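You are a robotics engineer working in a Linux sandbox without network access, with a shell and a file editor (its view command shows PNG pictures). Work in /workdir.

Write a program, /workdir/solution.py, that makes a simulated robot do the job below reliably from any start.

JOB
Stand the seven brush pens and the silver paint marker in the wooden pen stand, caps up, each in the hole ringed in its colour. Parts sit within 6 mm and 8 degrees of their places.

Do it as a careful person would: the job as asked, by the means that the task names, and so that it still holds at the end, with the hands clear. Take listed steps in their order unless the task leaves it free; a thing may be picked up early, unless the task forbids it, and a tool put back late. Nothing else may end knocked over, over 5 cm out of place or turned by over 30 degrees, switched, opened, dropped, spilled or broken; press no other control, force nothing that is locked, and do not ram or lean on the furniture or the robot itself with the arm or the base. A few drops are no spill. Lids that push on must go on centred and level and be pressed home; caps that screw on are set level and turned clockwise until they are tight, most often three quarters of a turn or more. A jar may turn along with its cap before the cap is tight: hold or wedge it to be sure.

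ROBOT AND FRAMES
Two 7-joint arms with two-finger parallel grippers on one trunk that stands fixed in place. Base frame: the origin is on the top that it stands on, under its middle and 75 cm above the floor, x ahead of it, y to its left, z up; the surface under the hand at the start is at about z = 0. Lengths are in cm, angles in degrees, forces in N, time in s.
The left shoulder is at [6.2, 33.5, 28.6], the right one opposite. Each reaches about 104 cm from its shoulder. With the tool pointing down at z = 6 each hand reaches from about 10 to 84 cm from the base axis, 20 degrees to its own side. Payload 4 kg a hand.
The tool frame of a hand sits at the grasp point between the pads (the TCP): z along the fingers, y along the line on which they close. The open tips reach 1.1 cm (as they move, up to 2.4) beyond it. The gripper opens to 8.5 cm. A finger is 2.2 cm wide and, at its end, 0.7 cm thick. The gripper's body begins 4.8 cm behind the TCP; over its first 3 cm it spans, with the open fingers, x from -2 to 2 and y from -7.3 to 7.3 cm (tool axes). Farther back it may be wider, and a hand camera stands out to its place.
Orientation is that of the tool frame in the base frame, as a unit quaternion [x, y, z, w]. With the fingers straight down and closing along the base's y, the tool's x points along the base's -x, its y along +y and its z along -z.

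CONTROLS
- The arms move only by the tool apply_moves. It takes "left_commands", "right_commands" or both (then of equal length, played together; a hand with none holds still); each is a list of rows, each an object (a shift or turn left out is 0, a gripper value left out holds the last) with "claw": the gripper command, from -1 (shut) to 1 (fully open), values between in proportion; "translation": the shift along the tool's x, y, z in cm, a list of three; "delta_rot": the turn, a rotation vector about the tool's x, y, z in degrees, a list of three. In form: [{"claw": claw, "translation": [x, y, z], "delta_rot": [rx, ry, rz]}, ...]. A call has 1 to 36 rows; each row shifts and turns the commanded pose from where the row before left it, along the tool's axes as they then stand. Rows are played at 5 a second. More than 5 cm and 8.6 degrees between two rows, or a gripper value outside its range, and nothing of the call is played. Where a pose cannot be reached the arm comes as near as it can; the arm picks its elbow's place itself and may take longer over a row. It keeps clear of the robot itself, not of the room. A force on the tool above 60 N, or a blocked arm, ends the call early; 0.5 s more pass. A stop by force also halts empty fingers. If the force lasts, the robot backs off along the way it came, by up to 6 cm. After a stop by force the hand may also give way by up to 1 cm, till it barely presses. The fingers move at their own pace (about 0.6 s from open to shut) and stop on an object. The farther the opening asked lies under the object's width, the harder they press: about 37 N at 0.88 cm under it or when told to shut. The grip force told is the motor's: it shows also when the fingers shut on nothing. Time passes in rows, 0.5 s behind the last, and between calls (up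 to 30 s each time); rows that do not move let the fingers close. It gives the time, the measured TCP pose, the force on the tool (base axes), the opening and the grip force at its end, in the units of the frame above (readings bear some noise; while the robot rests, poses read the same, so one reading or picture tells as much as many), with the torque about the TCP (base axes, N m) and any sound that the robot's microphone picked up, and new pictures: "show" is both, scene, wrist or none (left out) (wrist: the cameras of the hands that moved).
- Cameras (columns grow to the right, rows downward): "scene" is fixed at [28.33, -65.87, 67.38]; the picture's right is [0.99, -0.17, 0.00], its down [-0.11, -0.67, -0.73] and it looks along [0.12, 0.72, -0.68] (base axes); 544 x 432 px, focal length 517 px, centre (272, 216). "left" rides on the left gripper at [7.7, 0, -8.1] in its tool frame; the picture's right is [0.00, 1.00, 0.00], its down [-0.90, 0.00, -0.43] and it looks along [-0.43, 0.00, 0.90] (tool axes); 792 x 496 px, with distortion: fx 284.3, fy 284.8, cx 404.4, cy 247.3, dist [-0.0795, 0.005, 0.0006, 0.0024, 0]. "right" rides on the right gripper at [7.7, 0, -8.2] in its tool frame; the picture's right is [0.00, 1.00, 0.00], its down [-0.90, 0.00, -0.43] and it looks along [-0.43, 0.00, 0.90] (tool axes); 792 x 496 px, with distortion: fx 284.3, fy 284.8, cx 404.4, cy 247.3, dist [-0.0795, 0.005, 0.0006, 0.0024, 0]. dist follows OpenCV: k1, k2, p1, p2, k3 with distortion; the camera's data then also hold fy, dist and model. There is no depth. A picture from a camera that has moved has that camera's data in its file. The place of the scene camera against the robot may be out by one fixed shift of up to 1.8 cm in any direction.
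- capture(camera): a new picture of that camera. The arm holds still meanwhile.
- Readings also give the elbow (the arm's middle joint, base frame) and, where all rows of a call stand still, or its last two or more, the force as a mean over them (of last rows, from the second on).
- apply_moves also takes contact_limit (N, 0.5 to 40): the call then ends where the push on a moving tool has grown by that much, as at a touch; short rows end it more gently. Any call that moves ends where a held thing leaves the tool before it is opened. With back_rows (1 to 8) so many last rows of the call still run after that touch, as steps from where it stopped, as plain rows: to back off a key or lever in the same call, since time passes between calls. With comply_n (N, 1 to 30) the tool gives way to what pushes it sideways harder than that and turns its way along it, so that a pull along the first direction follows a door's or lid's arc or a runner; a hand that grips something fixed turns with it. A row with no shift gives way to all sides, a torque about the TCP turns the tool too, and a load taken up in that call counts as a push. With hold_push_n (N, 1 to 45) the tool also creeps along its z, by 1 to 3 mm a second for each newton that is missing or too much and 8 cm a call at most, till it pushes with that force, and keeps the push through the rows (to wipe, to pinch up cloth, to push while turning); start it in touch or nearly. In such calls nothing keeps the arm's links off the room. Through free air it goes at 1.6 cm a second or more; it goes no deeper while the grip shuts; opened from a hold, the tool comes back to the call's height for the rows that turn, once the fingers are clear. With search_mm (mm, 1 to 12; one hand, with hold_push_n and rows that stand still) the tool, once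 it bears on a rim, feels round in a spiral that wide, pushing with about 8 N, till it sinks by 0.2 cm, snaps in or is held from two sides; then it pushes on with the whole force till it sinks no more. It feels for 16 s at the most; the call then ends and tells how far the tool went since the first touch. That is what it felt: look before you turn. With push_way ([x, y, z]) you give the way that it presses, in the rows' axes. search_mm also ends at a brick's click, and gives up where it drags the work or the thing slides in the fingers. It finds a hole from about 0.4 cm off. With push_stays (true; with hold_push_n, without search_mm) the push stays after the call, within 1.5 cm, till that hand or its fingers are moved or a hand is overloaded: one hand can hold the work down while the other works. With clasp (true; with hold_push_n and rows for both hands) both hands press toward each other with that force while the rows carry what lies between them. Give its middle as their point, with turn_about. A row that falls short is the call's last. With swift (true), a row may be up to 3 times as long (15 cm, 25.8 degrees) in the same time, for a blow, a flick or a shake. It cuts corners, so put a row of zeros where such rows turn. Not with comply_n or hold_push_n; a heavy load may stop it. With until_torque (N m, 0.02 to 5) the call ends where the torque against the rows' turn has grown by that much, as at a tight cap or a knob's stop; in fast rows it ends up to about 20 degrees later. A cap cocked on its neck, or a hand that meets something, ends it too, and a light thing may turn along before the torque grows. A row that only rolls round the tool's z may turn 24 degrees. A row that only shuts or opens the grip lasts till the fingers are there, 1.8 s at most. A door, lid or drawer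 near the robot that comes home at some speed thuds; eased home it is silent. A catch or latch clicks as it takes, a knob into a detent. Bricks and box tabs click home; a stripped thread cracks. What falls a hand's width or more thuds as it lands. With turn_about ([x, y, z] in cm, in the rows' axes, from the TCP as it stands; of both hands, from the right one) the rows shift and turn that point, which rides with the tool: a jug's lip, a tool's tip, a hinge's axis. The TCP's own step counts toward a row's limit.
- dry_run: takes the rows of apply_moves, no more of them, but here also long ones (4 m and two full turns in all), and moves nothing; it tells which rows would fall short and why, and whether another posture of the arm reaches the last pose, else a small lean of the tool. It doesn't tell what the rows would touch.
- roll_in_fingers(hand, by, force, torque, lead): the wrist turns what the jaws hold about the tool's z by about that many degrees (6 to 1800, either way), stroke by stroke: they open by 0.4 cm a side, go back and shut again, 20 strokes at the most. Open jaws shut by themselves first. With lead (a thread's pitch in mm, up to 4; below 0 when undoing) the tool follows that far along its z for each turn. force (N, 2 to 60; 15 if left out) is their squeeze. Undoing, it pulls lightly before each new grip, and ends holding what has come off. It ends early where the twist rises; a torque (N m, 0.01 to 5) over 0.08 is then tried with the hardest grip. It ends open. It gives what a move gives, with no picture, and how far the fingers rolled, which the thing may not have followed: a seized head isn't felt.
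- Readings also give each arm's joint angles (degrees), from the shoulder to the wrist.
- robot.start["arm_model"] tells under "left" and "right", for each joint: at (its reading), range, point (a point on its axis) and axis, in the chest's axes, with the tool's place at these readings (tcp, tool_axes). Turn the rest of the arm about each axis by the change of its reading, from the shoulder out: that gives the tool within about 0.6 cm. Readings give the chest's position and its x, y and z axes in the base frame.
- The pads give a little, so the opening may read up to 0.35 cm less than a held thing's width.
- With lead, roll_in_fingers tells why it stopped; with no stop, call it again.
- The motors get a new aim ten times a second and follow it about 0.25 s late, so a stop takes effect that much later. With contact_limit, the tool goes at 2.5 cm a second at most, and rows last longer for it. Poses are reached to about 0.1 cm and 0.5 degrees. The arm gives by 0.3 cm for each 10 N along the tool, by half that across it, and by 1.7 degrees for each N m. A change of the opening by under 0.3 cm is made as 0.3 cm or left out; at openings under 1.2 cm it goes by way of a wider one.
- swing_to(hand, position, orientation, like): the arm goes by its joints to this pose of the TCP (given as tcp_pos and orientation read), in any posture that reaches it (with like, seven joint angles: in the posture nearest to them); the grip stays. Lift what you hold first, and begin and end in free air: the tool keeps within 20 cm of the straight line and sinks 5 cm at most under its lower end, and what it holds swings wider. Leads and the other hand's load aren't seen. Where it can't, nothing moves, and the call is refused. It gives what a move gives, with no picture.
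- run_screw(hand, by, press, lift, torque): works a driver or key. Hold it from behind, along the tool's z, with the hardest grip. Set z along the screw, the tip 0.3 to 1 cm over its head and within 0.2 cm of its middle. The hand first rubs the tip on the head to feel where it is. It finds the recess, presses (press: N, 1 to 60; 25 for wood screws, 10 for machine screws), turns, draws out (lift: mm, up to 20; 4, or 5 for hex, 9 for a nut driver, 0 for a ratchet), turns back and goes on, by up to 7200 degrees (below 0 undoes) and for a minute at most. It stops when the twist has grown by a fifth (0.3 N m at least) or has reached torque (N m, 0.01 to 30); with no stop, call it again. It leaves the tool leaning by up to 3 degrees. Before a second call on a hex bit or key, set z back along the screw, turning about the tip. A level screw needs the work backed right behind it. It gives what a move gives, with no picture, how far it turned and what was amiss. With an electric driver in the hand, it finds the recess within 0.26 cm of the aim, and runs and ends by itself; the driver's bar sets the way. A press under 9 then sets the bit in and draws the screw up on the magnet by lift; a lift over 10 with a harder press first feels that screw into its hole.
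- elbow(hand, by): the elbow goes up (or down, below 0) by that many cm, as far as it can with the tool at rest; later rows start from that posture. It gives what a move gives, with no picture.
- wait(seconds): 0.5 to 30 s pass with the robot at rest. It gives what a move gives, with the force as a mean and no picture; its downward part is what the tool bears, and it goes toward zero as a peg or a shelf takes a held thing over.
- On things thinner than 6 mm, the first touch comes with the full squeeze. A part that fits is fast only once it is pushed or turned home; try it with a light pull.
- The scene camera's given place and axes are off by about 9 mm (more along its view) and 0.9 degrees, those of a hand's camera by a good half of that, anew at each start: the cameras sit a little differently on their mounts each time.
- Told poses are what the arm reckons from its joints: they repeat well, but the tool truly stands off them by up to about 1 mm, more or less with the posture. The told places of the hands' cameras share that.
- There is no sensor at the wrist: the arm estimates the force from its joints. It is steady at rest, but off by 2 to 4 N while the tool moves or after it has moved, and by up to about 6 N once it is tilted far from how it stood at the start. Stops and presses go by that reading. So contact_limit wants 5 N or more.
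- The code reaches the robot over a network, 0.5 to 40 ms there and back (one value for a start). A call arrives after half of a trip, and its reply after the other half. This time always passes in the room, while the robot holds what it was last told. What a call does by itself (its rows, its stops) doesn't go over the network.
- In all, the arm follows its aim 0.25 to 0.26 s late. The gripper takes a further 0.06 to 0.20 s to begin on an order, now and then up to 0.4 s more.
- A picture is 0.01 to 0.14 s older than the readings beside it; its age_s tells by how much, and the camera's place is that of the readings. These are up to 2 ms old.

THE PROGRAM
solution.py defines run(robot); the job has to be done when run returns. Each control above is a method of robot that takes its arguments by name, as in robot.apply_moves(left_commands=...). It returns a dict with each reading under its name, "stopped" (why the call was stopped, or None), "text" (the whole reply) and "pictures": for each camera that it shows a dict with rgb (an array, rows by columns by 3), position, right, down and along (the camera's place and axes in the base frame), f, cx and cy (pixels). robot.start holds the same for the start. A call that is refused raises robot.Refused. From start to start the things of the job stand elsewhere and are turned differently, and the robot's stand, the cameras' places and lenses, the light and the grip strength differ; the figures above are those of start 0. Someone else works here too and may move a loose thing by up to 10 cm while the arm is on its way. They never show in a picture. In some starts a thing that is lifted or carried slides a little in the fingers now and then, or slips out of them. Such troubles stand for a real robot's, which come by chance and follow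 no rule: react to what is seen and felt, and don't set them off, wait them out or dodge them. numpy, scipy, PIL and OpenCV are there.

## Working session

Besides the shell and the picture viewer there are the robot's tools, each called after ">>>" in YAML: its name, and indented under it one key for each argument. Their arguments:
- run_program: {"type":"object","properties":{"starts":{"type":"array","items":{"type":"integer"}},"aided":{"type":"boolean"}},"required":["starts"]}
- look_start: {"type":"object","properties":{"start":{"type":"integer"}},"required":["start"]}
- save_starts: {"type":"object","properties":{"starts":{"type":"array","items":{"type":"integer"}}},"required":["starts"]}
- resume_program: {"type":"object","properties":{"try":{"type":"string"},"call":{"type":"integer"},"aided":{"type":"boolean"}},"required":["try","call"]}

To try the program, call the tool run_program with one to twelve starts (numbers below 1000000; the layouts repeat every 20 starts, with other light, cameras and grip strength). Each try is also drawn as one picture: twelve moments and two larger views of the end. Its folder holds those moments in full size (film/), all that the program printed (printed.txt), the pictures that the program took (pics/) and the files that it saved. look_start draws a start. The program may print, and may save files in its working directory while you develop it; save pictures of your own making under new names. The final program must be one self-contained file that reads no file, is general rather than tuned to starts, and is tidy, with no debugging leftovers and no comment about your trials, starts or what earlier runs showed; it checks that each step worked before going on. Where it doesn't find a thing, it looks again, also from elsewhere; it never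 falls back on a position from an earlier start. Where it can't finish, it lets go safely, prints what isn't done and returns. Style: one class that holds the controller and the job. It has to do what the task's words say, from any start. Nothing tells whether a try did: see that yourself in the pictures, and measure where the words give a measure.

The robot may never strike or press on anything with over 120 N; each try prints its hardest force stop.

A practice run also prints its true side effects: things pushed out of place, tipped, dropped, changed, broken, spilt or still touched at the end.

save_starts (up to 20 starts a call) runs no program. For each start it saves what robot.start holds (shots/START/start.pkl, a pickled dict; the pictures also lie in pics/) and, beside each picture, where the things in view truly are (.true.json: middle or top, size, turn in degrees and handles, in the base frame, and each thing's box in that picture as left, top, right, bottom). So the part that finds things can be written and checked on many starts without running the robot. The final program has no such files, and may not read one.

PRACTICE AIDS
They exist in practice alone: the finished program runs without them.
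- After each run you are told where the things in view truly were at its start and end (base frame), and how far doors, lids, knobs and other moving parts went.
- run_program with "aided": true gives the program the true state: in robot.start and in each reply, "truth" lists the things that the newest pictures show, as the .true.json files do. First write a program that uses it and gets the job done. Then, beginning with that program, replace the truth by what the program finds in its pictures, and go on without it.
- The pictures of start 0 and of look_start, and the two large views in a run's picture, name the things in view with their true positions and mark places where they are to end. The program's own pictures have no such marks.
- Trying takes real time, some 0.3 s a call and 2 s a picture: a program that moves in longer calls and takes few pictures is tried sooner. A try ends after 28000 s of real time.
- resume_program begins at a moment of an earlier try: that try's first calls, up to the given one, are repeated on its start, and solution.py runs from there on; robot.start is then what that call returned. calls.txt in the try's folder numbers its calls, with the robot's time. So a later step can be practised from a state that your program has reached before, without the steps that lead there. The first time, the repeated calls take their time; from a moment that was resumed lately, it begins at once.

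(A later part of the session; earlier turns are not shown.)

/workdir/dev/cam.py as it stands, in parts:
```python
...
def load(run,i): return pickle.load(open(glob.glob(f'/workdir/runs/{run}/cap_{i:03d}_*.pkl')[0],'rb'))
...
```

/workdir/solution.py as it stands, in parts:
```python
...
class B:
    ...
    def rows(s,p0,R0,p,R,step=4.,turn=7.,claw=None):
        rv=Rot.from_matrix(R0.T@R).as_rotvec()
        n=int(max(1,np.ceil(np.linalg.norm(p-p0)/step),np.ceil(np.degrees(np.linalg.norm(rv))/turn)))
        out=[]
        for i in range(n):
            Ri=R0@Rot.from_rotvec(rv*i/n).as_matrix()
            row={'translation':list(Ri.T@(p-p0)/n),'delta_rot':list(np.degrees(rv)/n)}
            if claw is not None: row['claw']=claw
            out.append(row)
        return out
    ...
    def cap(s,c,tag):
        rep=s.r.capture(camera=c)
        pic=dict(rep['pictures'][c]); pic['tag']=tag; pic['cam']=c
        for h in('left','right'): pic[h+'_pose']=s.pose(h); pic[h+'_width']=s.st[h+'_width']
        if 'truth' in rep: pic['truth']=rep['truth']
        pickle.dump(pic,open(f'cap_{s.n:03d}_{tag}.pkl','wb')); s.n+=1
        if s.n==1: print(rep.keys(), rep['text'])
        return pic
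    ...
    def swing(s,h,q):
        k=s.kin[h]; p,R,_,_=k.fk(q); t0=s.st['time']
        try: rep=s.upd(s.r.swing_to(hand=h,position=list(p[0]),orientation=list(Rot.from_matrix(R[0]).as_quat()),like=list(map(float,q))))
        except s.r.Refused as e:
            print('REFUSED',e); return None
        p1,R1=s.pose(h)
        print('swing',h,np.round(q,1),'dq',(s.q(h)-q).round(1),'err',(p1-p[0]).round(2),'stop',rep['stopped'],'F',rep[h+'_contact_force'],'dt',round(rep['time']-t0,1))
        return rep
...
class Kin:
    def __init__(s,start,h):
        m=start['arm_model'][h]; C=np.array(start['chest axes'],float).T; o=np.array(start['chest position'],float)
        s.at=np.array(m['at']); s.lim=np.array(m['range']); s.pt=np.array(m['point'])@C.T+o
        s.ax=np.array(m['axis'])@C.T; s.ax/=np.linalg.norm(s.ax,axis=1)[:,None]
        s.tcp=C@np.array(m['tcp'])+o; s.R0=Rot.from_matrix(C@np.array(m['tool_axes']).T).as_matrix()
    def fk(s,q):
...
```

```bash
cd /workdir/dev; cat > core.py <<'E'
"""Stands the seven brush pens and the paint marker, caps up, in their holes of the pen stand."""
from itertools import product
from types import SimpleNamespace

import cv2
import numpy as np
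from scipy import ndimage
from scipy.optimize import least_squares, linear_sum_assignment
from scipy.spatial.transform import Rotation

HANDS = ("left", "right")
UP = np.array([0.0, 0.0, 1.0])
HOLE_PITCH = 4.0
HOLE_PLACES = (np.arange(8) - 3.5) * HOLE_PITCH
STAND_TOP = 4.0
RING_RADIUS = 1.3
PEN_HEIGHT = 15.2
TRAVEL_WIDTH = 2.2

# Balls (x, y, z, radius) in the tool frame that cover the hand; the first four are the fingers.
HAND_BALLS = np.array(
    [(0, y, 1.2, 1.3) for y in (-1.3, 1.3)] + [(0, y, -0.7, 1.5) for y in (-1.5, 1.5)]
    + [(0, side * y, z, 1.7) for side in (-1, 1) for y, z in ((3.1, -3), (4.2, -5), (5.2, -7))]
    + [(0, 0, -3.6, 2.6), (0, 0, -7, 3.2), (0, 0, -11.5, 4.2), (0, 0, -15.5, 4.2), (0, 0, -20, 4.3),
       (0, 0, -25, 4.8), (-4.2, 0, -9.4, 2.3), (-4.2, 0, -11.2, 2.3), (8.3, 0, -10.2, 2.4)]
    + [(5.8, y, -15.6, 3.0) for y in (-2.6, 0, 2.6)])
# Boxes (low corner, high corner) to keep out of: the robot's mast, in the base frame, and the desk's
# furnishings, in the stand's frame (x away from the robot, y along the stand to the left).
MAST_BOXES = np.array([[(-8, -5, 0), (11.5, 5, 14)], [(-25, -3, 0), (6, 3, 120)]], float)
DESK_BOXES = np.array([
    [(-2.3, -16.5, 0), (2.3, 16.5, STAND_TOP)],  # the stand
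    [(4, -36, 0), (20, 0, 3.5)],  # paint dishes
    [(1, 21.5, 0), (20, 60, 10)],  # pen pot
    [(-5, 35, 0), (20, 70, 7)],  # timer
    [(2, -90, 0), (20, -35, 22)],  # glass and bottle
    [(-24, 45, 28), (20, 90, 47)],  # lamp
    [(17, -200, 0), (60, 200, 200)],  # wall
], float)


class PenStandJob:
    """Controller for both arms, and the job."""

    class Trouble(Exception):
        """A step didn't work as planned."""

    def __init__(self, robot):
        self.robot = robot
        self.state = dict(robot.start)
        self.arms = {hand: self.arm_model(hand) for hand in HANDS}
        self.mount = {hand: np.zeros(6) for hand in HANDS}
        self.stand = None
        self.filled = set()
        self.random = np.random.default_rng(0)

    # ------------------------------------------------------------------ geometry

    @staticmethod
    def heading(yaw):
        return np.array([np.cos(np.radians(yaw)), np.sin(np.radians(yaw)), 0.0])

    @staticmethod
    def tool_axes(yaw, lean):
        """Fingers down with the camera behind them as seen along yaw; lean > 0 points them backward."""
        return Rotation.from_euler("ZY", [yaw, lean + 180], degrees=True).as_matrix()

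    def holes(self, stand=None):
        """The holes' middles at the stand's top, from right to left; a stand is (x, y, z, yaw)."""
        stand = self.stand if stand is None else stand
        return stand[:3] + HOLE_PLACES[:, None] * self.heading(stand[3] + 90)

    # ------------------------------------------------------------------ kinematics and clearance

    def arm_model(self, hand):
        """The arm's joint axes and tool in the base frame, with all joints at zero."""
        model = self.state["arm_model"][hand]
        chest, origin = np.array(self.state["chest axes"]), np.array(self.state["chest position"])
        axes = np.array(model["axis"]) @ chest
        arm = SimpleNamespace(
            points=np.array(model["point"]) @ chest + origin,
            axes=axes / np.linalg.norm(axes, axis=1, keepdims=True),
            tcp=np.array(model["tcp"]) @ chest + origin,
            tool=Rotation.from_matrix((np.array(model["tool_axes"]) @ chest).T).as_matrix(),
            limits=np.array(model["range"]))
        arm.tcp, arm.tool, arm.points, arm.axes = (
            part[0] for part in self.forward(arm, -np.array(model["at"])))
        return arm

    @staticmethod
    def forward(arm, joints):
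        """Tool places, tool axes, joint points and joint axes for rows of joint angles."""
        joints = np.radians(np.atleast_2d(joints))
        turn, shift = np.tile(np.eye(3), (len(joints), 1, 1)), np.zeros((len(joints), 3))
        points, axes = [], []
        for angles, point, axis in zip(joints.T, arm.points, arm.axes):
            points.append(turn @ point + shift)
            axes.append(turn @ axis)
            turn = turn @ Rotation.from_rotvec(angles[:, None] * axis).as_matrix()
            shift = points[-1] - turn @ point
        return turn @ arm.tcp + shift, turn @ arm.tool, np.stack(points, 1), np.stack(axes, 1)

    def inverse(self, arm, places, axes, swivels, flips):
        """Elbow-up joint angles for rows of tool poses, third joints and wrist branches, and which are good."""
        shoulder, elbow, wrist = arm.points[[1, 3, 5]]
        goal = places + axes @ (arm.tool.T @ (wrist - arm.tcp))
        upper, fore = np.linalg.norm(elbow - shoulder), np.linalg.norm(wrist - elbow)
        x, y, z = (goal - shoulder).T
        span = np.clip(np.sqrt(x * x + y * y + z * z), upper - fore + 1, upper + fore - 0.1)
        joints = np.zeros((len(goal), 7))
        joints[:, 0] = np.arctan2(y, x) * np.sign(arm.axes[0, 2])
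        joints[:, 1] = np.arctan2(np.hypot(x, y), z) - np.arccos(
            (upper ** 2 + span ** 2 - fore ** 2) / (2 * upper * span))
        joints[:, 3] = np.pi - np.arccos((upper ** 2 + fore ** 2 - span ** 2) / (2 * upper * fore))
        joints = np.degrees(joints)
        joints[:, 2] = swivels
        free = [0, 1, 3]
        for _ in range(10):
            _, tool, points, spins = self.forward(arm, joints)
            miss = goal - points[:, 5]
            slope = np.cross(spins[:, free], points[:, 5:6] - points[:, free])
            step = np.linalg.solve(slope @ slope.swapaxes(1, 2) + np.eye(3), slope @ miss[..., None])
            joints[:, free] += np.degrees(step[..., 0]).clip(-20, 20)
        rest = Rotation.from_matrix(arm.tool @ tool.swapaxes(1, 2) @ axes @ arm.tool.T)
        angles = rest.as_euler("ZYZ", degrees=True)
        angles = np.where(flips[:, None], angles * (1, -1, 1) + (180, 0, 180), angles)
        joints[:, 4:] = angles * np.sign([arm.axes[4, 2], arm.axes[5, 1], arm.axes[6, 2]])
        joints = (joints + 180) % 360 - 180
        within = np.all((joints > arm.limits[:, 0] + 6) & (joints < arm.limits[:, 1] - 6), axis=1)
        return joints, within & (np.linalg.norm(miss, axis=1) < 0.05)

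    def arm_balls(self, hand, joints, load=None):
        """Middles and radii of balls that cover the hand, its load and the arm, for rows of joint angles."""
        place, axes, points, _ = self.forward(self.arms[hand], joints)
        balls = HAND_BALLS if load is None else np.vstack([HAND_BALLS, load])
        middles = [place[:, None] + balls[:, :3] @ axes.swapaxes(1, 2)]
        radii = [balls[:, 3]]
        for start, end, sizes in ((5, 3, [6.8, 5.5, 5, 5, 5.5]), (3, 1, [8, 6, 6, 6, 6, 7])):
            share = np.arange(len(sizes))[:, None] / len(sizes)
            middles.append(points[:, [start]] + share * (points[:, [end]] - points[:, [start]]))
            radii.append(sizes)
        return np.concatenate(middles, 1), np.concatenate(radii)

    @staticmethod
    def box_distance(points, boxes):
        outside = np.maximum(boxes[:, 0] - points[..., None, :], points[..., None, :] - boxes[:, 1])
        return (np.linalg.norm(outside.clip(0), axis=-1) + outside.max(-1).clip(None, 0)).min(-1)

    def clearance(self, hand, joints, load=None, fingers=True):
        """Least room in cm between the arm and all else, for rows of joint angles."""
        middles, radii = self.arm_balls(hand, joints, load)
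        if not fingers:
            middles, radii = middles[:, 4:], radii[4:]
        room = np.minimum(middles[..., 2] - 1.3, self.box_distance(middles, MAST_BOXES) - 1)
        if self.stand is not None:
            frame = np.array([self.heading(self.stand[3]), self.heading(self.stand[3] + 90), UP])
            pens = [[(-0.7, HOLE_PLACES[i] - 0.7, 0), (0.7, HOLE_PLACES[i] + 0.7, PEN_HEIGHT)]
                    for i in self.filled]
            boxes = np.concatenate([DESK_BOXES, np.reshape(pens, (-1, 2, 3))])
            room = np.minimum(room, self.box_distance((middles - self.stand[:3] * (1, 1, 0)) @ frame.T, boxes))
        other = HANDS[1 - HANDS.index(hand)]
        others, other_radii = self.arm_balls(other, self.joints(other))
        apart = np.sqrt(np.abs((middles ** 2).sum(-1)[..., None] + (others[0] ** 2).sum(-1)
                               - 2 * middles @ others[0].T))
        room = np.minimum(room, (apart - other_radii).min(-1) - 2)
        for name, count in ((other, None), (hand, -7)):
            column = self.arms[name].points[0]
            box = np.array([[(*(column[:2] - 5), 0), (*(column[:2] + 5), 33)]])
            room[:, :count] = np.minimum(room[:, :count], self.box_distance(middles[:, :count], box) - 2)
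        return (room - radii).min(1)

    def postures(self, hand, poses, load=None, margin=1.0, fingers=True):
        """Clear postures for a list of (place, axes): rows of joint angles, their pose and their strain."""
        which, swivels, flips = np.array(list(product(range(len(poses)), range(-45, 46, 15), (0, 1)))).T
        places, axes = (np.array(part, float)[which] for part in zip(*poses))
        joints, good = self.inverse(self.arms[hand], places, axes, swivels, flips > 0)
        joints, which = joints[good], which[good]
        if len(joints):
            good = self.clearance(hand, joints, load, fingers) > margin
            joints, which = joints[good], which[good]
        size = np.abs(joints)
        near_limit = (size - (150, 90, 60, 122, 140, 92, 140)).clip(0) @ (3, 5, 3, 10, 5, 5, 5)
        near_line = ((12, 25, 25) - size[:, [1, 3, 5]]).clip(0) @ (3, 8, 6)
        return joints, which, near_limit + near_line + 0.6 * size[:, 2]

    @staticmethod
    def effort(start, end):
        step = np.abs(end - start)
        return 0.5 * step.max(-1) + 0.2 * step.sum(-1)

    def route(self, hand, goal, load=None):
        """Postures that lead clear of all things to goal, straight or by way of one or two more."""
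        start, arm = self.joints(hand), self.arms[hand]
        share = np.linspace(0, 1, 25)
        ends = self.clearance(hand, np.array([start, goal]), load)
        need = np.minimum(2.5, np.minimum(ends[0] + 8 * share, ends[1] + 8 * share[::-1]) - 0.4)
        for stops, spread in [(0, 0)] + list(product((1, 2), (10, 20, 35, 55))):
            line = np.linspace(start, goal, stops + 2)
            ways = np.tile(line, (60 if stops else 1, 1, 1))
            ways[:, 1:-1] += self.random.normal(0, spread, (len(ways), stops, 7))
            ways[:, 1:-1] = ways[:, 1:-1].clip(arm.limits[:, 0] + 8, arm.limits[:, 1] - 8)
            for way in ways[np.argsort(self.effort(ways[:, :-1], ways[:, 1:]).sum(1))]:
                fine = np.linspace(0, 1, 24 * (stops + 1) + 1)
                path = np.stack([np.interp(fine, np.linspace(0, 1, len(way)), part) for part in way.T], 1)
                if np.all(self.clearance(hand, path, load) > np.interp(fine, share, need)):
                    yield way[1:]

    # ------------------------------------------------------------------ motion

    def pose(self, hand):
        return (np.array(self.state[f"{hand}_tcp_pos"], float),
                Rotation.from_quat(self.state[f"{hand}_orientation"]).as_matrix())

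    def joints(self, hand):
        return np.array(self.state[f"{hand}_joint angles"], float)

    def swing(self, hand, goal, load=None):
        """Takes the arm by its joints to a posture."""
        for _ in range(4):
            way = next(self.route(hand, goal, load), None)
            if way is None:
                break
            try:
                for joints in way:
                    place, axes, _, _ = self.forward(self.arms[hand], joints)
                    self.state.update(self.robot.swing_to(
                        hand=hand, position=place[0].tolist(), like=joints.tolist(),
                        orientation=Rotation.from_matrix(axes[0]).as_quat().tolist()))
                    if self.state["stopped"]:
                        raise self.Trouble(f"the {hand} arm was stopped: {self.state['stopped']}")
                return
            except self.robot.Refused:
                continue
        raise self.Trouble(f"no clear way for the {hand} arm")

    def swing_to_any(self, hand, poses, load=None, margin=2.0):
        """Takes the tool to the handiest of some poses."""
        joints, _, strain = self.postures(hand, poses, load, margin)
        if not len(joints):
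            raise self.Trouble(f"no clear posture for the {hand} arm")
        self.swing(hand, joints[np.argmin(strain + self.effort(self.joints(hand), joints))], load)

    def move(self, hand, place, axes=None, step=2.5, **options):
        """Takes the tool in a straight line to a pose; tells whether it was stopped on the way."""
        start, start_axes = self.pose(hand)
        turn = Rotation.from_matrix(start_axes.T @ (start_axes if axes is None else axes)).as_rotvec()
        count = int(np.clip(np.ceil(max(np.linalg.norm(place - start) / step,
                                        np.degrees(np.linalg.norm(turn)) / 5)), 1, 36))
        rows = [{"translation": Rotation.from_rotvec(-turn * i / count).apply(
                     start_axes.T @ (place - start) / count).tolist(),
                 "delta_rot": (np.degrees(turn) / count).tolist()} for i in range(count)]
        self.state.update(self.robot.apply_moves(**{f"{hand}_commands": rows}, **options))
        return bool(self.state["stopped"])

    def grip(self, hand, width):
        """Drives the fingers to an opening in cm and tells the opening that they reach."""
        self.state.update(self.robot.apply_moves(**{f"{hand}_commands": [{"claw": width / 4.26 - 1}]}))
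        return self.state[f"{hand}_width"]

    def park(self, hand):
        """Takes an arm high up to its own side."""
        side = 1 if hand == "left" else -1
        self.swing_to_any(hand, [((20, 29 * side, 42), self.tool_axes(yaw, 0)) for yaw in (-45, 0, 45)])

    # ------------------------------------------------------------------ pictures

    def view_of(self, hand, picture):
        """A hand camera's picture with its lens, its told pose and the part that the hand doesn't hide."""
        view = SimpleNamespace(
            hand=hand, rgb=np.asarray(picture["rgb"], np.float32), tool=self.pose(hand),
            place=np.array(picture["position"], float),
            axes=np.array([picture["right"], picture["down"], picture["along"]], float).T,
            focus=np.array([picture["f"], picture.get("fy", picture["f"])]),
            middle=np.array([picture["cx"], picture["cy"]]),
            dist=np.array(picture.get("dist", np.zeros(5)), float))
        half = self.state[f"{hand}_width"] / 2
        outline = [(1.6, half + 1.5, 2.9), (2.2, half + 3.6, -1.5), (2.2, 7.8, -6.3), (-2, 7.8, -6.3)]
        corners = np.array([(x, side * y, z) for x, y, z in outline for side in (-1, 1)])
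        pixels = self.project(view, view.tool[0] + corners @ view.tool[1].T)[0]
        view.free = np.ones(view.rgb.shape[:2], np.float32)
        cv2.fillConvexPoly(view.free, cv2.convexHull(pixels.astype(np.int32)), 0)
        return view

    def look(self, hand):
        return self.view_of(hand, self.robot.capture(camera=hand)["pictures"][hand])

    def camera(self, view, mount=None):
        """The camera's place and axes, corrected by how it sits on its mount."""
        mount = self.mount[view.hand] if mount is None else mount
        return (view.place + view.axes @ mount[:3],
                view.axes @ Rotation.from_rotvec(mount[3:], degrees=True).as_matrix())

    def project(self, view, points, mount=None):
        """Pixels of points, and whether these lie within the lens's field."""
        place, axes = self.camera(view, mount)
        local = (points - place) @ axes
        x, y = np.moveaxis(local[..., :2] / local[..., 2:].clip(0.1), -1, 0).clip(-2, 2)
        k1, k2, p1, p2, k3 = view.dist
        r2 = x * x + y * y
        gain = 1 + r2 * (k1 + r2 * (k2 + r2 * k3))
        bent = np.stack([x * gain + 2 * p1 * x * y + p2 * (r2 + 2 * x * x),
                         y * gain + p1 * (r2 + 2 * y * y) + 2 * p2 * x * y], -1)
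        return bent * view.focus + view.middle, (r2 < 3.9) & (local[..., 2] > 0.1)

    def sample(self, view, points):
        """Colours at a 2-D array of points, and where these can be seen."""
        pixels, within = self.project(view, points)
        pixels = pixels.astype(np.float32)
        return (cv2.remap(view.rgb, pixels, None, cv2.INTER_LINEAR),
                within & (cv2.remap(view.free, pixels, None, cv2.INTER_LINEAR) > 0.99))

    @staticmethod
    def grid(xs, ys, z):
        return np.stack([*np.meshgrid(xs, ys, indexing="ij"), np.full((len(xs), len(ys)), z)], -1)

    # ------------------------------------------------------------------ the stand

    def spot_stand(self, view):
        """The row of eight dark holes in light wood as (score, stand); the score is 0 without one."""
        points = self.grid(np.arange(15, 75, 0.1), np.arange(-55, 55, 0.1), STAND_TOP)
        colours, seen = self.sample(view, points)
        light = cv2.GaussianBlur(colours.mean(-1) * seen, (0, 0), 2).astype(np.float32)
        shifts = [np.round(17.5 * self.heading(yaw)[:2]).astype(int) for yaw in range(0, 360, 45)]
        around = np.min([np.roll(light, shift, (0, 1)) for shift in shifts], 0)
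        hole = seen * (around - light) / (around + light + 20)
        peaks = np.argwhere((hole == ndimage.maximum_filter(hole, 15)) & (hole > 0.2))
        hole = ndimage.maximum_filter(hole, 5)
        best = (0.0, None)
        for first, last in product(peaks, peaks):
            if last[1] > first[1] and abs(0.1 * np.linalg.norm(last - first) - 7 * HOLE_PITCH) < 2:
                score = np.sort(hole[tuple(np.linspace(first, last, 8).round().astype(int).T)])[:5].mean()
                if score > best[0]:
                    right, left = points[tuple(first)], points[tuple(last)]
                    yaw = np.degrees(np.arctan2(right[0] - left[0], left[1] - right[1]))
                    best = (score, np.append((right + left) / 2, yaw))
        return best

    def ring_middle(self, view, guess):
        """Fits a circle to the outer edge of the ring near guess; its middle, or None."""
        ways = np.array([self.heading(yaw) for yaw in range(0, 360, 8)])
        radii = np.arange(0.85, 1.8, 0.025)
        middle = guess.copy()
        for reach in (0.35, 0.25, 0.2):
            colours, seen = self.sample(view, middle + ways[:, None] * radii[:, None])
            seen = seen.all(1)
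            if seen.sum() < 25:
                return None
            ring, wood = (np.median(colours[seen][:, np.abs(radii - r) < 0.06], (0, 1)) for r in (1.03, 1.65))
            if np.linalg.norm(ring - wood) < 12:
                return None
            share = (colours - wood) @ (ring - wood) / ((ring - wood) @ (ring - wood))
            drop = -ndimage.gaussian_filter1d(share, 2.0, axis=1, order=1)
            drop = drop.clip(0) * (np.abs(radii - RING_RADIUS) < reach)
            weight = (drop - 0.5 * drop.max(1, keepdims=True)).clip(1e-9)
            edge = weight @ radii / weight.sum(1)
            good = seen & (np.abs(drop.sum(1) - 1) < 0.5)
            if good.sum() < 20:
                return None
            fit = least_squares(lambda p: ways[good, :2] @ p[:2] + p[2] - edge[good], [0, 0, RING_RADIUS],
                                loss="soft_l1", f_scale=0.02)
            middle[:2] += fit.x[:2]
        round_enough = (np.abs(fit.fun) < 0.06).sum() >= 22 and abs(fit.x[2] - RING_RADIUS) < 0.15
        return middle if round_enough else None

    def ring_pixels(self, view, stand):
        """Numbers and pixels of the rings that can be made out."""
        middles = [self.ring_middle(view, hole) for hole in self.holes(stand)]
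        found = [i for i, middle in enumerate(middles) if middle is not None]
        return found, self.project(view, np.reshape([middles[i] for i in found], (-1, 3)))[0]

    def aimed_pose(self, target, distance, yaw, lean):
        """The tool pose from which the camera sees target, clear of the fingers, at a distance."""
        axes = self.tool_axes(yaw, lean)
        return target - axes @ (distance * np.array([-0.26, 0, 0.966]) + (7.7, 0, -8.1)), axes
E
cat > t1.py <<'E'

import pickle
class Dev(PenStandJob):
    n=0
    def look(self,hand):
        v=PenStandJob.look(self,hand)
        d=dict(vars(v)); d['rgb']=d['rgb'].astype(np.uint8); d['free']=d['free'].astype(np.uint8); d['joints']=self.joints(hand); d['width']=self.state[hand+'_width']
        pickle.dump(d,open(f'view_{self.n:03d}.pkl','wb')); self.n+=1
        return v
    def swing(self,hand,goal,load=None):
        t=self.state['time']; PenStandJob.swing(self,hand,goal,load)
        print('swing',hand,goal.round(0),'dq',np.abs(self.joints(hand)-goal).max().round(1),self.pose(hand)[0],'dt',round(self.state['time']-t,1))
def run(robot):
    np.set_printoptions(suppress=True,linewidth=200,precision=2)
    j=Dev(robot)
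    j.stand=max((j.spot_stand(j.view_of(h,robot.start['pictures'][h])) for h in HANDS),key=lambda a:a[0])[1]
    print(j.stand)
    j.park('left')
    for hand in ('right','left'):
        side=1 if hand=='left' else -1
        for d,yaw,lean in ((24,0,-5),(21,-50,-10),(21,50,-10),(22,0,20),(20,25*side,-50),(16,0,-15)):
            try:
                j.swing_to_any(hand,[j.aimed_pose(j.stand[:3],d,yaw+dy,lean) for dy in (-10,0,10)])
                j.look(hand)
            except j.Trouble as e: print('TROUBLE',e,d,yaw,lean)
        j.park(hand)
E
cat core.py t1.py > ../solution.py
cat > fake.py <<'E'
import pickle,numpy as np,sys,time
from scipy.spatial.transform import Rotation
class Fake:
    class Refused(Exception): pass
    def __init__(s,st): s.start=pickle.load(open(f'/workdir/shots/{st}/start.pkl','rb'))
    def swing_to(s,hand,position,orientation,like):
        return {hand+'_tcp_pos':position,hand+'_orientation':orientation,hand+'_joint angles':like,'stopped':None}
    def capture(s,camera): return s.start
E
cd /tmp && time python3 -c "
import sys; sys.path[:0]=['/workdir','/workdir/dev']
import solution,fake
for st in (0,3,4): solution.run(fake.Fake(st))
"
```

```text
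[45.05 -3.85  4.   -0.2 ]
swing left [ 15. -23.   0. 103.  -0. 100. 120.] dq 0.0 [20.   28.97 42.  ] dt 0.0
swing right [ 10.  35. -45.  92.  31.  61. 126.] dq 0.0 [45.18 -3.8  19.15] dt 0.0
swing right [43. 31.  0. 93. 12. 55. 90.] dq 0.0 [45.13 -3.89 16.39] dt 0.0
swing right [  7.  34. -45. 101.  33.  48. 154.] dq 0.0 [45.1  -3.77 16.38] dt 0.0
TROUBLE no clear posture for the right arm 22 0 20
swing right [ 64.  47. -15.  97.  59.  76.  32.] dq 0.0 [39.33  0.16 13.12] dt 0.0
swing right [ 32.  33. -15. 103.  32.  41. 101.] dq 0.0 [46.54 -4.09 12.01] dt 0.0
swing right [ 15. -23.   0. 103.   0. 100. 120.] dq 0.0 [ 20.02 -28.98  42.  ] dt 0.0
swing left [ 45.  34.   0.  81.   5.  62. 122.] dq 0.0 [45.17 -3.85 19.15] dt 0.0
swing left [ 17.  40. -45.  91.  37.  54. 147.] dq 0.0 [45.09 -3.91 16.37] dt 0.0
swing left [49. 38.  0. 81. 11. 62. 86.] dq 0.0 [45.11 -3.81 16.38] dt 0.0
TROUBLE no clear posture for the left arm 22 0 20
swing left [ 68.  49. -15.  92.  63.  75.  38.] dq 0.0 [38.72 -6.79 13.11] dt 0.0
swing left [ 40.  39. -15.  91.  31.  48.  98.] dq 0.0 [46.53 -3.59 12.01] dt 0.0
swing left [ 15. -23.   0. 103.  -0. 100. 120.] dq 0.0 [20.   28.97 42.  ] dt 0.0
[44.5   5.05  4.   -0.41]
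swing left [ 49. -25.  15. 103.   6. 101. 101.] dq 0.0 [20.01 28.96 42.  ] dt 0.0
swing right [ 37.  35. -15.  81.  13.  62. 135.] dq 0.0 [44.63  5.1  19.15] dt 0.0
swing right [50. 38.  0. 80. 11. 63. 85.] dq 0.0 [44.58  5.01 16.39] dt 0.0
swing right [ 19.  41. -45.  90.  37.  54. 146.] dq 0.0 [44.54  5.13 16.38] dt 0.0
TROUBLE no clear posture for the right arm 22 0 20
swing right [ 69.  50. -15.  90.  62.  76.  39.] dq 0.0 [38.17  8.01 13.11] dt 0.0
swing right [ 41.  40. -15.  90.  31.  49.  97.] dq 0.0 [45.99  4.81 12.01] dt 0.0
swing right [ 16. -23.   0. 103.   0. 100. 119.] dq 0.0 [ 20.02 -28.98  42.  ] dt 0.0
swing left [ 38.  27.   0.  94.   4.  56. 129.] dq 0.0 [44.63  5.03 19.15] dt 0.0
swing left [  5.  33. -45. 103.  32.  47. 155.] dq 0.0 [44.53  4.96 16.38] dt 0.0
swing left [42. 30.  0. 96. 12. 54. 91.] dq 0.0 [44.57  5.07 16.38] dt 0.0
TROUBLE no clear posture for the left arm 22 0 20
swing left [ 64.  46. -15. 100.  59.  75.  31.] dq 0.0 [38.77  1.05 13.1 ] dt 0.0
swing left [ 32.  32. -15. 105.  33.  39. 101.] dq 0.0 [45.97  5.29 12.01] dt 0.0
swing left [ 16. -23.   0. 103.  -0. 100. 119.] dq 0.0 [20.02 28.96 42.  ] dt 0.0
[44.8  -8.75  4.    0.  ]
swing left [ 16. -23.   0. 103.   0. 100. 119.] dq 0.0 [20.02 28.97 42.  ] dt 0.0
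swing right [ 34.  24.   0.  98.   4.  54. 133.] dq 0.0 [44.93 -8.75 19.15] dt 0.0
swing right [ 38.  27.   0. 100.  13.  51.  94.] dq 0.0 [44.87 -8.79 16.38] dt 0.0
swing right [  39.   24.   15.  106.  -17.   43. -134.] dq 0.0 [44.83 -8.65 16.4 ] dt 0.0
TROUBLE no clear posture for the right arm 22 0 20
swing right [ 63.  39. -15. 117.  69.  66.  25.] dq 0.0 [38.48 -5.81 13.11] dt 0.0
swing right [ 27.  30. -15. 109.  33.  36. 104.] dq 0.0 [46.28 -9.   12.01] dt 0.0
swing right [ 15. -23.   0. 103.   0. 100. 120.] dq 0.0 [ 20.01 -28.98  42.  ] dt 0.0
swing left [ 49.  39.   0.  72.   5.  66. 119.] dq 0.0 [44.94 -8.76 19.15] dt 0.0
swing left [ 23.  44. -45.  83.  39.  58. 144.] dq 0.0 [44.84 -8.84 16.38] dt 0.0
swing left [52. 42.  0. 72. 11. 67. 83.] dq 0.0 [44.88 -8.72 16.38] dt 0.0
TROUBLE no clear posture for the left arm 22 0 20
swing left [ 70.  48. -15.  94.  67.  71.  41.] dq 0.0 [ 38.05 -10.55  13.1 ] dt 0.0
swing left [ 44.  43. -15.  83.  30.  53.  97.] dq 0.0 [46.29 -8.51 12.01] dt 0.0
swing left [ 16. -23.   0. 103.   0. 100. 119.] dq 0.0 [20.02 28.97 42.  ] dt 0.0
real	0m1.279s
user	0m1.225s
sys	0m0.200s
```

>>> run_program:
  starts: [0,3,4,11]
  aided: true

```text
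start 0: the program ran to its end; ended at 47 s after 23 calls; force stops 0; side effects: none; picture: runs/005_start0/film.png
truly, at the start (base frame, cm): sky blue brush pen middle [30.8, 17.5, 0.6], turned -127.0 degrees; paint marker middle [29.6, 8.2, 0.6], turned -112.0 degrees; red brush pen middle [25.8, 5.6, 0.6], turned -99.0 degrees; orange brush pen middle [37.6, -4.6, 0.6], turned 161.0 degrees; lime brush pen middle [34.9, -2.3, 0.6], turned 175.0 degrees; yellow brush pen middle [26.9, -17.2, 0.6], turned -73.0 degrees; navy brush pen middle [28.8, -20.1, 0.6], turned -66.0 degrees; pink brush pen middle [33.4, -28.7, 0.6], turned -62.0 degrees; dish of yellow paint middle [54.0, -30.5, 1.5], turned -90.0 degrees; pink pen cap middle [37.9, -26.3, 0.7], turned -62.0 degrees; dish of blue paint middle [55.0, -18.0, 1.5], turned -90.0 degrees; lid middle [57.0, -57.0, 21.0], turned -90.0 degrees; rinsing glass middle [52.0, -44.0, 4.6], turned -90.0 degrees; sky blue pen cap middle [35.0, 14.5, 0.6], turned -127.0 degrees; paint marker cap middle [34.9, 6.1, 0.6], turned -112.0 degrees; navy pen cap middle [33.5, -17.9, 0.7], turned -66.0 degrees
truly, at the end (base frame, cm): sky blue brush pen middle [30.8, 17.5, 0.6], turned -127.0 degrees; paint marker middle [29.6, 8.2, 0.6], turned -112.0 degrees; red brush pen middle [25.8, 5.6, 0.6], turned -99.0 degrees; orange brush pen middle [37.6, -4.6, 0.6], turned 161.0 degrees; lime brush pen middle [34.9, -2.3, 0.6], turned 175.0 degrees; yellow brush pen middle [26.9, -17.2, 0.6], turned -73.0 degrees; navy brush pen middle [28.8, -20.1, 0.6], turned -66.0 degrees; pink brush pen middle [33.4, -28.7, 0.6], turned -62.0 degrees; pencil sketch middle [20.5, 35.0, 0.0], its own corners [[13.3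, 42.9, 0.0], [14.5, 26.2, 0.0], [27.7, 27.1, 0.0], [26.5, 43.8, 0.0]], 100% lying open; blank sheet middle [20.0, -42.5, 0.0], its own corners [[14.2, -33.6, 0.0], [12.7, -50.3, 0.0], [25.8, -51.4, 0.0], [27.3, -34.7, 0.0]], 100% lying open; dial middle [44.0, 35.0, 4.8], turned to 0.0 degrees (shut 0.0, open 355.0); ruler middle [32.5, 39.0, 0.2], turned -93.0 degrees; navy pen cap middle [33.5, -17.9, 0.7], turned -66.0 degrees
truly, parts that move: dial turns from 0 (shut) to 355 (open) degrees: 0 at the start, 0 to 0 on the way, 0 at the end
[45.05 -3.85  4.   -0.2 ]
swing left [ 15. -23.   0. 103.  -0. 100. 120.] dq 1.5 [19.94 29.   41.97] dt 2.4
swing right [ 10.  35. -45.  92.  31.  61. 126.] dq 0.4 [45.16 -3.79 19.11] dt 2.8
swing right [43. 31.  0. 93. 12. 55. 90.] dq 2.3 [45.17 -3.85 16.43] dt 2.7
swing right [  7.  34. -45. 101.  33.  48. 154.] dq 1.1 [45.08 -3.75 16.44] dt 4.0
TROUBLE no clear posture for the right arm 22 0 20
swing right [ 64.  47. -15.  97.  59.  76.  32.] dq 0.6 [39.31  0.17 13.09] dt 6.9
swing right [ 32.  33. -15. 103.  32.  41. 101.] dq 0.3 [46.5  -4.14 12.04] dt 4.3
swing right [ 15. -23.   0. 103.   0. 100. 120.] dq 2.0 [ 19.99 -28.95  41.99] dt 3.7
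swing left [ 45.  34.   0.  81.   5.  62. 122.] dq 1.8 [45.15 -3.84 19.13] dt 3.3
swing left [ 17.  40. -45.  91.  37.  54. 147.] dq 0.7 [45.1  -3.88 16.38] dt 2.7
swing left [49. 38.  0. 81. 11. 62. 86.] dq 2.7 [45.1  -3.77 16.34] dt 3.9
TROUBLE no clear posture for the left arm 22 0 20
swing left [ 68.  49. -15.  92.  63.  75.  38.] dq 0.3 [38.67 -6.77 13.09] dt 3.3
swing left [ 40.  39. -15.  91.  31.  48.  98.] dq 1.9 [46.54 -3.57 12.02] dt 3.8
swing left [ 15. -23.   0. 103.  -0. 100. 120.] dq 1.7 [19.98 29.   42.02] dt 3.5

start 3: the program ran to its end; ended at 48 s after 23 calls; force stops 0; side effects: none; picture: runs/005_start3/film.png
truly, at the start (base frame, cm): sky blue brush pen middle [29.7, 24.8, 0.6], turned -102.0 degrees; paint marker middle [29.6, 18.2, 0.6], turned -112.0 degrees; red brush pen middle [22.5, 15.9, 0.6], turned -94.0 degrees; orange brush pen middle [37.1, 4.5, 0.6], turned 164.0 degrees; lime brush pen middle [34.9, 7.7, 0.6], turned 175.0 degrees; yellow brush pen middle [26.9, -7.2, 0.6], turned -73.0 degrees; navy brush pen middle [37.7, -20.0, 0.6], turned -98.0 degrees; pink brush pen middle [27.8, -12.6, 0.6], turned -67.0 degrees; dish of blue paint middle [55.0, -8.0, 1.5], turned -90.0 degrees; navy pen cap middle [42.8, -20.7, 0.7], turned -98.0 degrees; pink pen cap middle [32.5, -10.6, 0.7], turned -67.0 degrees; dish of yellow paint middle [54.0, -20.5, 1.5], turned -90.0 degrees; orange pen cap middle [35.8, -0.4, 0.7], turned 164.0 degrees; yellow pen cap middle [31.8, -5.7, 0.7], turned -73.0 degrees; lime pen cap middle [34.6, 2.6, 0.6], turned 175.0 degrees; pen pot middle [50.0, 32.0, 4.9], turned -90.0 degrees
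truly, at the end (base frame, cm): sky blue brush pen middle [29.7, 24.8, 0.6], turned -102.0 degrees; paint marker middle [29.6, 18.2, 0.6], turned -112.0 degrees; red brush pen middle [22.5, 15.9, 0.6], turned -94.0 degrees; orange brush pen middle [37.1, 4.5, 0.6], turned 164.0 degrees; lime brush pen middle [34.9, 7.7, 0.6], turned 175.0 degrees; yellow brush pen middle [26.9, -7.2, 0.6], turned -73.0 degrees; navy brush pen middle [37.7, -20.0, 0.6], turned -98.0 degrees; pink brush pen middle [27.8, -12.6, 0.6], turned -67.0 degrees; blank sheet middle [20.0, -32.5, 0.0], its own corners [[14.2, -23.6, 0.0], [12.7, -40.3, 0.0], [25.8, -41.4, 0.0], [27.3, -24.7, 0.0]], 100% lying open; red pen cap middle [27.6, 15.5, 0.6], turned -94.0 degrees; sky blue pen cap middle [34.7, 23.9, 0.6], turned -102.0 degrees
[44.5   5.05  4.   -0.41]
swing left [ 49. -25.  15. 103.   6. 101. 101.] dq 0.1 [19.99 28.96 42.  ] dt 4.0
swing right [ 37.  35. -15.  81.  13.  62. 135.] dq 1.9 [44.6   5.18 19.11] dt 2.0
swing right [50. 38.  0. 80. 11. 63. 85.] dq 1.8 [44.62  5.   16.38] dt 3.2
swing right [ 19.  41. -45.  90.  37.  54. 146.] dq 0.3 [44.6  5.1 16.4] dt 3.9
TROUBLE no clear posture for the right arm 22 0 20
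swing right [ 69.  50. -15.  90.  62.  76.  39.] dq 0.5 [38.17  7.99 13.11] dt 6.1
swing right [ 41.  40. -15.  90.  31.  49.  97.] dq 0.3 [46.    4.81 12.02] dt 3.7
swing right [ 16. -23.   0. 103.   0. 100. 119.] dq 3.0 [ 19.99 -29.02  42.  ] dt 3.5
swing left [ 38.  27.   0.  94.   4.  56. 129.] dq 0.5 [44.66  5.02 19.05] dt 3.0
swing left [  5.  33. -45. 103.  32.  47. 155.] dq 0.5 [44.58  5.   16.4 ] dt 2.8
swing left [42. 30.  0. 96. 12. 54. 91.] dq 2.3 [44.57  5.11 16.37] dt 4.0
TROUBLE no clear posture for the left arm 22 0 20
swing left [ 64.  46. -15. 100.  59.  75.  31.] dq 0.2 [38.78  1.03 13.07] dt 3.7
swing left [ 32.  32. -15. 105.  33.  39. 101.] dq 0.5 [45.97  5.33 12.04] dt 4.3
swing left [ 16. -23.   0. 103.  -0. 100. 119.] dq 2.3 [20.   28.97 41.99] dt 3.9

start 4: the program ran to its end; ended at 61 s after 24 calls; force stops 0; side effects: none; picture: runs/005_start4/film.png
truly, at the start (base frame, cm): sky blue brush pen middle [28.8, 6.1, 0.6], turned -115.0 degrees; paint marker middle [31.4, 10.8, 0.6], turned -132.0 degrees; red brush pen middle [25.8, 0.6, 0.6], turned -99.0 degrees; orange brush pen middle [37.1, -10.5, 0.6], turned 164.0 degrees; lime brush pen middle [34.9, -7.3, 0.6], turned 175.0 degrees; yellow brush pen middle [38.2, -32.6, 0.6], turned -83.0 degrees; navy brush pen middle [28.8, -25.1, 0.6], turned -66.0 degrees; pink brush pen middle [28.5, -27.6, 0.6], turned -66.0 degrees; pen pot middle [50.0, 17.0, 4.9], turned -90.0 degrees; yellow pen cap middle [43.3, -31.9, 0.7], turned -83.0 degrees; dish of yellow paint middle [54.0, -35.5, 1.5], turned -90.0 degrees; lid middle [57.0, -62.0, 21.0], turned -90.0 degrees; pink pen cap middle [33.2, -25.5, 0.7], turned -66.0 degrees; rinsing glass middle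 [52.0, -49.0, 4.6], turned -90.0 degrees; dial middle [44.0, 30.0, 4.8], turned to 0.0 degrees (shut 0.0, open 355.0); navy pen cap middle [33.5, -22.9, 0.7], turned -66.0 degrees
truly, at the end (base frame, cm): sky blue brush pen middle [28.8, 6.1, 0.6], turned -115.0 degrees; paint marker middle [31.4, 10.8, 0.6], turned -132.0 degrees; red brush pen middle [25.8, 0.6, 0.6], turned -99.0 degrees; orange brush pen middle [37.1, -10.5, 0.6], turned 164.0 degrees; lime brush pen middle [34.9, -7.3, 0.6], turned 175.0 degrees; yellow brush pen middle [38.2, -32.6, 0.6], turned -83.0 degrees; navy brush pen middle [28.8, -25.1, 0.6], turned -66.0 degrees; pink brush pen middle [28.5, -27.6, 0.6], turned -66.0 degrees; pencil sketch middle [20.5, 30.0, 0.0], its own corners [[13.3, 37.9, 0.0], [14.5, 21.2, 0.0], [27.7, 22.1, 0.0], [26.5, 38.8, 0.0]], 100% lying open; pink pen cap middle [33.2, -25.5, 0.7], turned -66.0 degrees; graphite pencil middle [20.5, 42.5, 0.3], turned -84.0 degrees; ruler middle [32.5, 34.0, 0.2], turned -93.0 degrees; navy pen cap middle [33.5, -22.9, 0.7], turned -66.0 degrees; drawing marker cap middle [19.4, -13.4, 0.6], turned 101.0 degrees; dial middle [44.0, 30.0, 4.8], turned to 0.0 degrees (shut 0.0, open 355.0); drawing marker middle [25.4, -12.2, 0.6], turned -79.0 degrees
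truly, parts that move: dial turns from 0 (shut) to 355 (open) degrees: 0 at the start, 0 to 0 on the way, 0 at the end
[44.8  -8.75  4.    0.  ]
swing left [ 16. -23.   0. 103.   0. 100. 119.] dq 1.7 [19.97 28.94 42.03] dt 2.8
swing right [ 34.  24.   0.  98.   4.  54. 133.] dq 0.6 [44.92 -8.73 19.13] dt 4.4
swing right [ 38.  27.   0. 100.  13.  51.  94.] dq 2.1 [44.9  -8.76 16.44] dt 2.8
swing right [  39.   24.   15.  106.  -17.   43. -134.] dq 1.2 [44.81 -8.66 16.37] dt 12.1
TROUBLE no clear posture for the right arm 22 0 20
swing right [ 63.  39. -15. 117.  69.  66.  25.] dq 0.2 [38.52 -5.82 13.11] dt 8.7
swing right [ 27.  30. -15. 109.  33.  36. 104.] dq 0.3 [46.33 -8.96 12.01] dt 4.8
swing right [ 15. -23.   0. 103.   0. 100. 120.] dq 1.9 [ 19.99 -29.01  41.96] dt 3.9
swing left [ 49.  39.   0.  72.   5.  66. 119.] dq 1.8 [44.93 -8.76 19.13] dt 3.6
swing left [ 23.  44. -45.  83.  39.  58. 144.] dq 0.3 [44.9  -8.81 16.33] dt 2.7
swing left [52. 42.  0. 72. 11. 67. 83.] dq 0.7 [44.81 -8.74 16.34] dt 3.7
TROUBLE no clear posture for the left arm 22 0 20
swing left [ 70.  48. -15.  94.  67.  71.  41.] dq 0.4 [ 38.01 -10.59  13.08] dt 4.4
swing left [ 44.  43. -15.  83.  30.  53.  97.] dq 0.9 [46.27 -8.55 12.03] dt 3.5
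swing left [ 16. -23.   0. 103.   0. 100. 119.] dq 1.7 [19.98 28.97 42.  ] dt 3.6

start 11: the program ran to its end; ended at 71 s after 27 calls; force stops 0; side effects: none; picture: runs/005_start11/film.png
truly, at the start (base frame, cm): sky blue brush pen middle [36.2, 32.6, 0.6], turned -122.0 degrees; paint marker middle [34.6, 23.2, 0.6], turned -112.0 degrees; red brush pen middle [30.8, 20.6, 0.6], turned -99.0 degrees; orange brush pen middle [42.5, 7.9, 0.6], turned 171.0 degrees; lime brush pen middle [39.9, 12.7, 0.6], turned 175.0 degrees; yellow brush pen middle [31.9, -2.2, 0.6], turned -73.0 degrees; navy brush pen middle [33.8, -5.1, 0.6], turned -66.0 degrees; pink brush pen middle [33.1, -13.3, 0.6], turned -55.0 degrees; dial middle [49.0, 50.0, 4.8], turned to 0.0 degrees (shut 0.0, open 355.0); navy pen cap middle [38.5, -2.9, 0.7], turned -66.0 degrees; yellow pen cap middle [36.8, -0.7, 0.7], turned -73.0 degrees; pink pen cap middle [37.3, -10.3, 0.7], turned -55.0 degrees; orange pen cap middle [41.7, 2.8, 0.7], turned 171.0 degrees; kitchen timer middle [49.0, 50.0, 1.7], turned -80.0 degrees; pen pot middle [55.0, 37.0, 4.9], turned -90.0 degrees; lime pen cap middle [39.6, 7.6, 0.6], turned 175.0 degrees
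truly, at the end (base frame, cm): sky blue brush pen middle [36.2, 32.6, 0.6], turned -122.0 degrees; paint marker middle [34.6, 23.2, 0.6], turned -112.0 degrees; red brush pen middle [30.8, 20.6, 0.6], turned -99.0 degrees; orange brush pen middle [42.5, 7.9, 0.6], turned 171.0 degrees; lime brush pen middle [39.9, 12.7, 0.6], turned 175.0 degrees; yellow brush pen middle [31.9, -2.2, 0.6], turned -73.0 degrees; navy brush pen middle [33.8, -5.1, 0.6], turned -66.0 degrees; pink brush pen middle [33.1, -13.3, 0.6], turned -55.0 degrees; blank sheet middle [25.0, -27.5, 0.0], its own corners [[19.2, -18.6, 0.0], [17.7, -35.3, 0.0], [30.8, -36.4, 0.0], [32.3, -19.7, 0.0]], 100% lying open
truly, parts that move: dial turns from 0 (shut) to 355 (open) degrees: 0 at the start, 0 to 0 on the way, 0 at the end
[50.25 10.5   4.    0.2 ]
swing left [ -17.  -24.  -15.  102.   -6.  101. -133.] dq 1.4 [19.97 28.96 41.97] dt 4.4
swing right [ 46.  45.   0.  60.   4.  71. 133.] dq 2.2 [50.39 10.56 19.09] dt 2.0
swing right [49. 49.  0. 58. 10. 73. 88.] dq 0.8 [50.33 10.43 16.37] dt 2.9
swing right [ 23.  50. -45.  71.  40.  64. 150.] dq 0.5 [50.26 10.53 16.34] dt 3.9
TROUBLE no clear posture for the right arm 22 0 20
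swing right [ 65.  51. -15.  87.  70.  70.  47.] dq 1.7 [43.5  12.3  13.14] dt 6.6
swing right [ 42.  49. -15.  71.  29.  57. 103.] dq 1.0 [51.74 10.23 12.02] dt 4.2
swing right [ 15. -23.   0. 103.   0. 100. 120.] dq 2.1 [ 19.99 -29.03  41.97] dt 3.9
swing left [ 29.  29.   0.  91.   4.  57. 139.] dq 2.7 [50.39 10.45 19.21] dt 14.3
swing left [ 53.  33.  45.  99. 142. -55.  68.] dq 0.6 [50.27 10.54 16.39] dt 8.4
swing left [33. 33.  0. 89. 12. 59. 81.] dq 0.1 [50.26 10.53 16.35] dt 8.0
TROUBLE no clear posture for the left arm 22 0 20
swing left [ 64.  42.   0. 107.  60.  61.  36.] dq 0.2 [44.54  6.52 13.07] dt 3.1
swing left [ 32.  32.   0. 103.  18.  35. 125.] dq 3.1 [51.75 10.72 12.02] dt 5.1
swing left [ 16. -23.   0. 103.  -0. 100. 119.] dq 2.7 [20.02 28.96 41.99] dt 4.0
```

```bash
cd /workdir/dev; cat > off.py <<'E'
import sys,pickle,glob,numpy as np,cv2
sys.path[:0]=['/workdir/dev']
from types import SimpleNamespace
import fake
np.set_printoptions(suppress=True,linewidth=200,precision=2)
def views(run):
    out=[]
    for f in sorted(glob.glob(f'/workdir/runs/{run}/view_*.pkl')):
        d=pickle.load(open(f,'rb')); d['rgb']=d['rgb'].astype(np.float32); d['free']=d['free'].astype(np.float32); out.append(SimpleNamespace(**d))
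    return out
def save(f,rgb): cv2.imwrite('/workdir/pics/'+f,np.ascontiguousarray(np.clip(rgb,0,255).astype(np.uint8)[...,::-1]))
def tile(ims,cols):
    ims=list(ims)
    while len(ims)%cols: ims.append(np.zeros_like(ims[0]))
    return np.vstack([np.hstack(ims[i:i+cols]) for i in range(0,len(ims),cols)])
E
python3 - <<'E'
from off import *
import core
from scipy.optimize import least_squares
for st in (0,3,4,11):
    j=core.PenStandJob(fake.Fake(st)); V=views(f'005_start{st}'); ims=[]
    for hand in ('right','left'):
        vs=[v for v in V if v.hand==hand]
        st0=[j.spot_stand(v) for v in vs]
        obs=[j.ring_pixels(v,s[1]) if s[0]>0 else ([],np.zeros((0,2))) for v,s in zip(vs,st0)]
        for it in range(2):
            def res(p):
                H=p[6:9]+(core.HOLE_PLACES*p[10])[:,None]*j.heading(p[9]+90)
                return np.concatenate([(j.project(v,H[f],p[:6])[0]-px).ravel() for v,(f,px) in zip(vs,obs)])
            fit=least_squares(res,np.r_[np.zeros(6),st0[0][1],1],loss='soft_l1',f_scale=0.5)
            j.mount[hand]=fit.x[:6]
            if it==0: obs=[j.ring_pixels(v,fit.x[6:10]) for v in vs]
        print(st,hand,[round(s[0],2) for s in st0],[len(o[0]) for o in obs],fit.x[:6],fit.x[6:10],round(fit.x[10],4),'rms',fit.fun.std().round(2))
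        i=0
        for v,(f,px) in zip(vs,obs):
            r=fit.fun[i:i+2*len(f)].reshape(-1,2); i+=2*len(f); print('     ',r.mean(0),r.std(0))
            im=v.rgb*(0.6+0.4*v.free[...,None])
            for p in px: cv2.circle(im,tuple(np.round(p).astype(int)),2,(255,255,255),-1)
            ims.append(im)
    if st==3: save('a.png',tile(ims[:6],2))
E
```

```text
0 right [np.float32(0.69), np.float32(0.06), 0.0, 0.0, np.float32(0.62)] [8, 6, 6, 8, 8] [ 0.37 -0.5   0.5  -0.34 -0.07 -0.12] [44.97 -4.05  4.25 -0.03] 0.9976 rms 0.19
      [0.24 0.12] [0.11 0.08]
      [-0.04  0.03] [0.04 0.05]
      [-0.09  0.04] [0.3  0.11]
      [ 0.02 -0.09] [0.12 0.29]
      [-0.1 -0.1] [0.08 0.05]
0 left [np.float32(0.7), 0.0, 0.0, np.float32(0.45), np.float32(0.62)] [4, 0, 3, 3, 3] [-0.11 -0.06 -1.4   0.19  0.02 -0.31] [45.   -4.12  4.19 -0.12] 1.0046 rms 0.08
      [ 0.03 -0.01] [0.04 0.04]
      [nan nan] [nan nan]
      [0.09 0.01] [0.07 0.01]
      [-0.15 -0.01] [0.03 0.07]
      [0.02 0.01] [0.09 0.06]
3 right [np.float32(0.72), 0.0, 0.0, np.float32(0.5), np.float32(0.65)] [8, 7, 6, 8, 8] [ 0.51  0.68 -0.2   0.28  0.51 -0.66] [45.07  5.98  4.3   0.61] 0.9966 rms 0.26
      [0.01 0.25] [0.07 0.05]
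      [ 0.08 -0.19] [0.08 0.22]
      [ 0.29 -0.1 ] [0.21 0.2 ]
      [-0.33 -0.19] [0.36 0.16]
      [-0.01  0.15] [0.08 0.01]
3 left [np.float32(0.72), 0.0, 0.0, np.float32(0.4), np.float32(0.65)] [8, 0, 1, 7, 8] [ 0.41  0.65  0.64 -0.    0.37  0.2 ] [45.02  5.98  4.2  -0.03] 1.0009 rms 0.19
      [ 0.12 -0.05] [0.12 0.05]
      [nan nan] [nan nan]
      [-0.24  0.11] [0. 0.]
      [ 0.17 -0.08] [0.15 0.22]
      [-0.22  0.1 ] [0.11 0.14]
4 right [np.float32(0.72), 0.0, 0.0, np.float32(0.38), np.float32(0.64)] [8, 0, 0, 7, 8] [-0.6  -0.69  0.3  -0.2  -0.17 -0.14] [ 44.75 -10.01   3.78   0.18] 1.0091 rms 0.07
      [0.   0.01] [0.04 0.03]
      [nan nan] [nan nan]
      [nan nan] [nan nan]
      [-0.05 -0.01] [0.11 0.12]
      [0.03 0.01] [0.02 0.02]
4 left [np.float32(0.71), 0.0, 0.0, np.float32(0.37), np.float32(0.62)] [8, 0, 0, 8, 8] [-15.     2.11  -1.3    1.52   0.12   0.74] [ 48.1  -23.48   5.96  -0.5 ] 0.9823 rms 0.15
      [0.04 0.  ] [0.05 0.05]
      [nan nan] [nan nan]
      [nan nan] [nan nan]
      [ 0.18 -0.01] [0.2  0.14]
      [-0.17  0.  ] [0.05 0.08]
11 right [np.float32(0.7), 0.0, 0.0, np.float32(0.3), np.float32(0.62)] [8, 6, 6, 8, 8] [ 0.19 -0.24 -0.43  0.29  0.11  0.21] [50.04 11.05  4.27  0.25] 0.9943 rms 0.17
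      [0.05 0.05] [0.1  0.04]
      [ 0.01 -0.04] [0.05 0.05]
      [ 0.07 -0.01] [0.1  0.07]
      [ 0.21 -0.04] [0.17 0.18]
      [-0.28  0.02] [0.13 0.08]
11 left [np.float32(0.7), 0.0, 0.0, 0.0, np.float32(0.63)] [7, 0, 0, 0, 5] [-0.48 -4.01 -2.31 -0.17  0.19  0.08] [46.55 10.24  2.64 -0.13] 1.0854 rms 0.02
      [-0.  0.] [0.02 0.02]
      [nan nan] [nan nan]
      [nan nan] [nan nan]
      [nan nan] [nan nan]
      [-0. -0.] [0.03 0.02]<stdin>:20: RuntimeWarning: Mean of empty slice.
numpy/_core/_methods.py:136: RuntimeWarning: invalid value encountered in divide
  ret = um.true_divide(
numpy/_core/_methods.py:222: RuntimeWarning: Degrees of freedom <= 0 for slice
  ret = _var(a, axis=axis, dtype=dtype, out=out, ddof=ddof,
numpy/_core/_methods.py:180: RuntimeWarning: invalid value encountered in divide
  arrmean = um.true_divide(arrmean, div, out=arrmean,
numpy/_core/_methods.py:211: RuntimeWarning: invalid value encountered in divide
  ret = um.true_divide(
```

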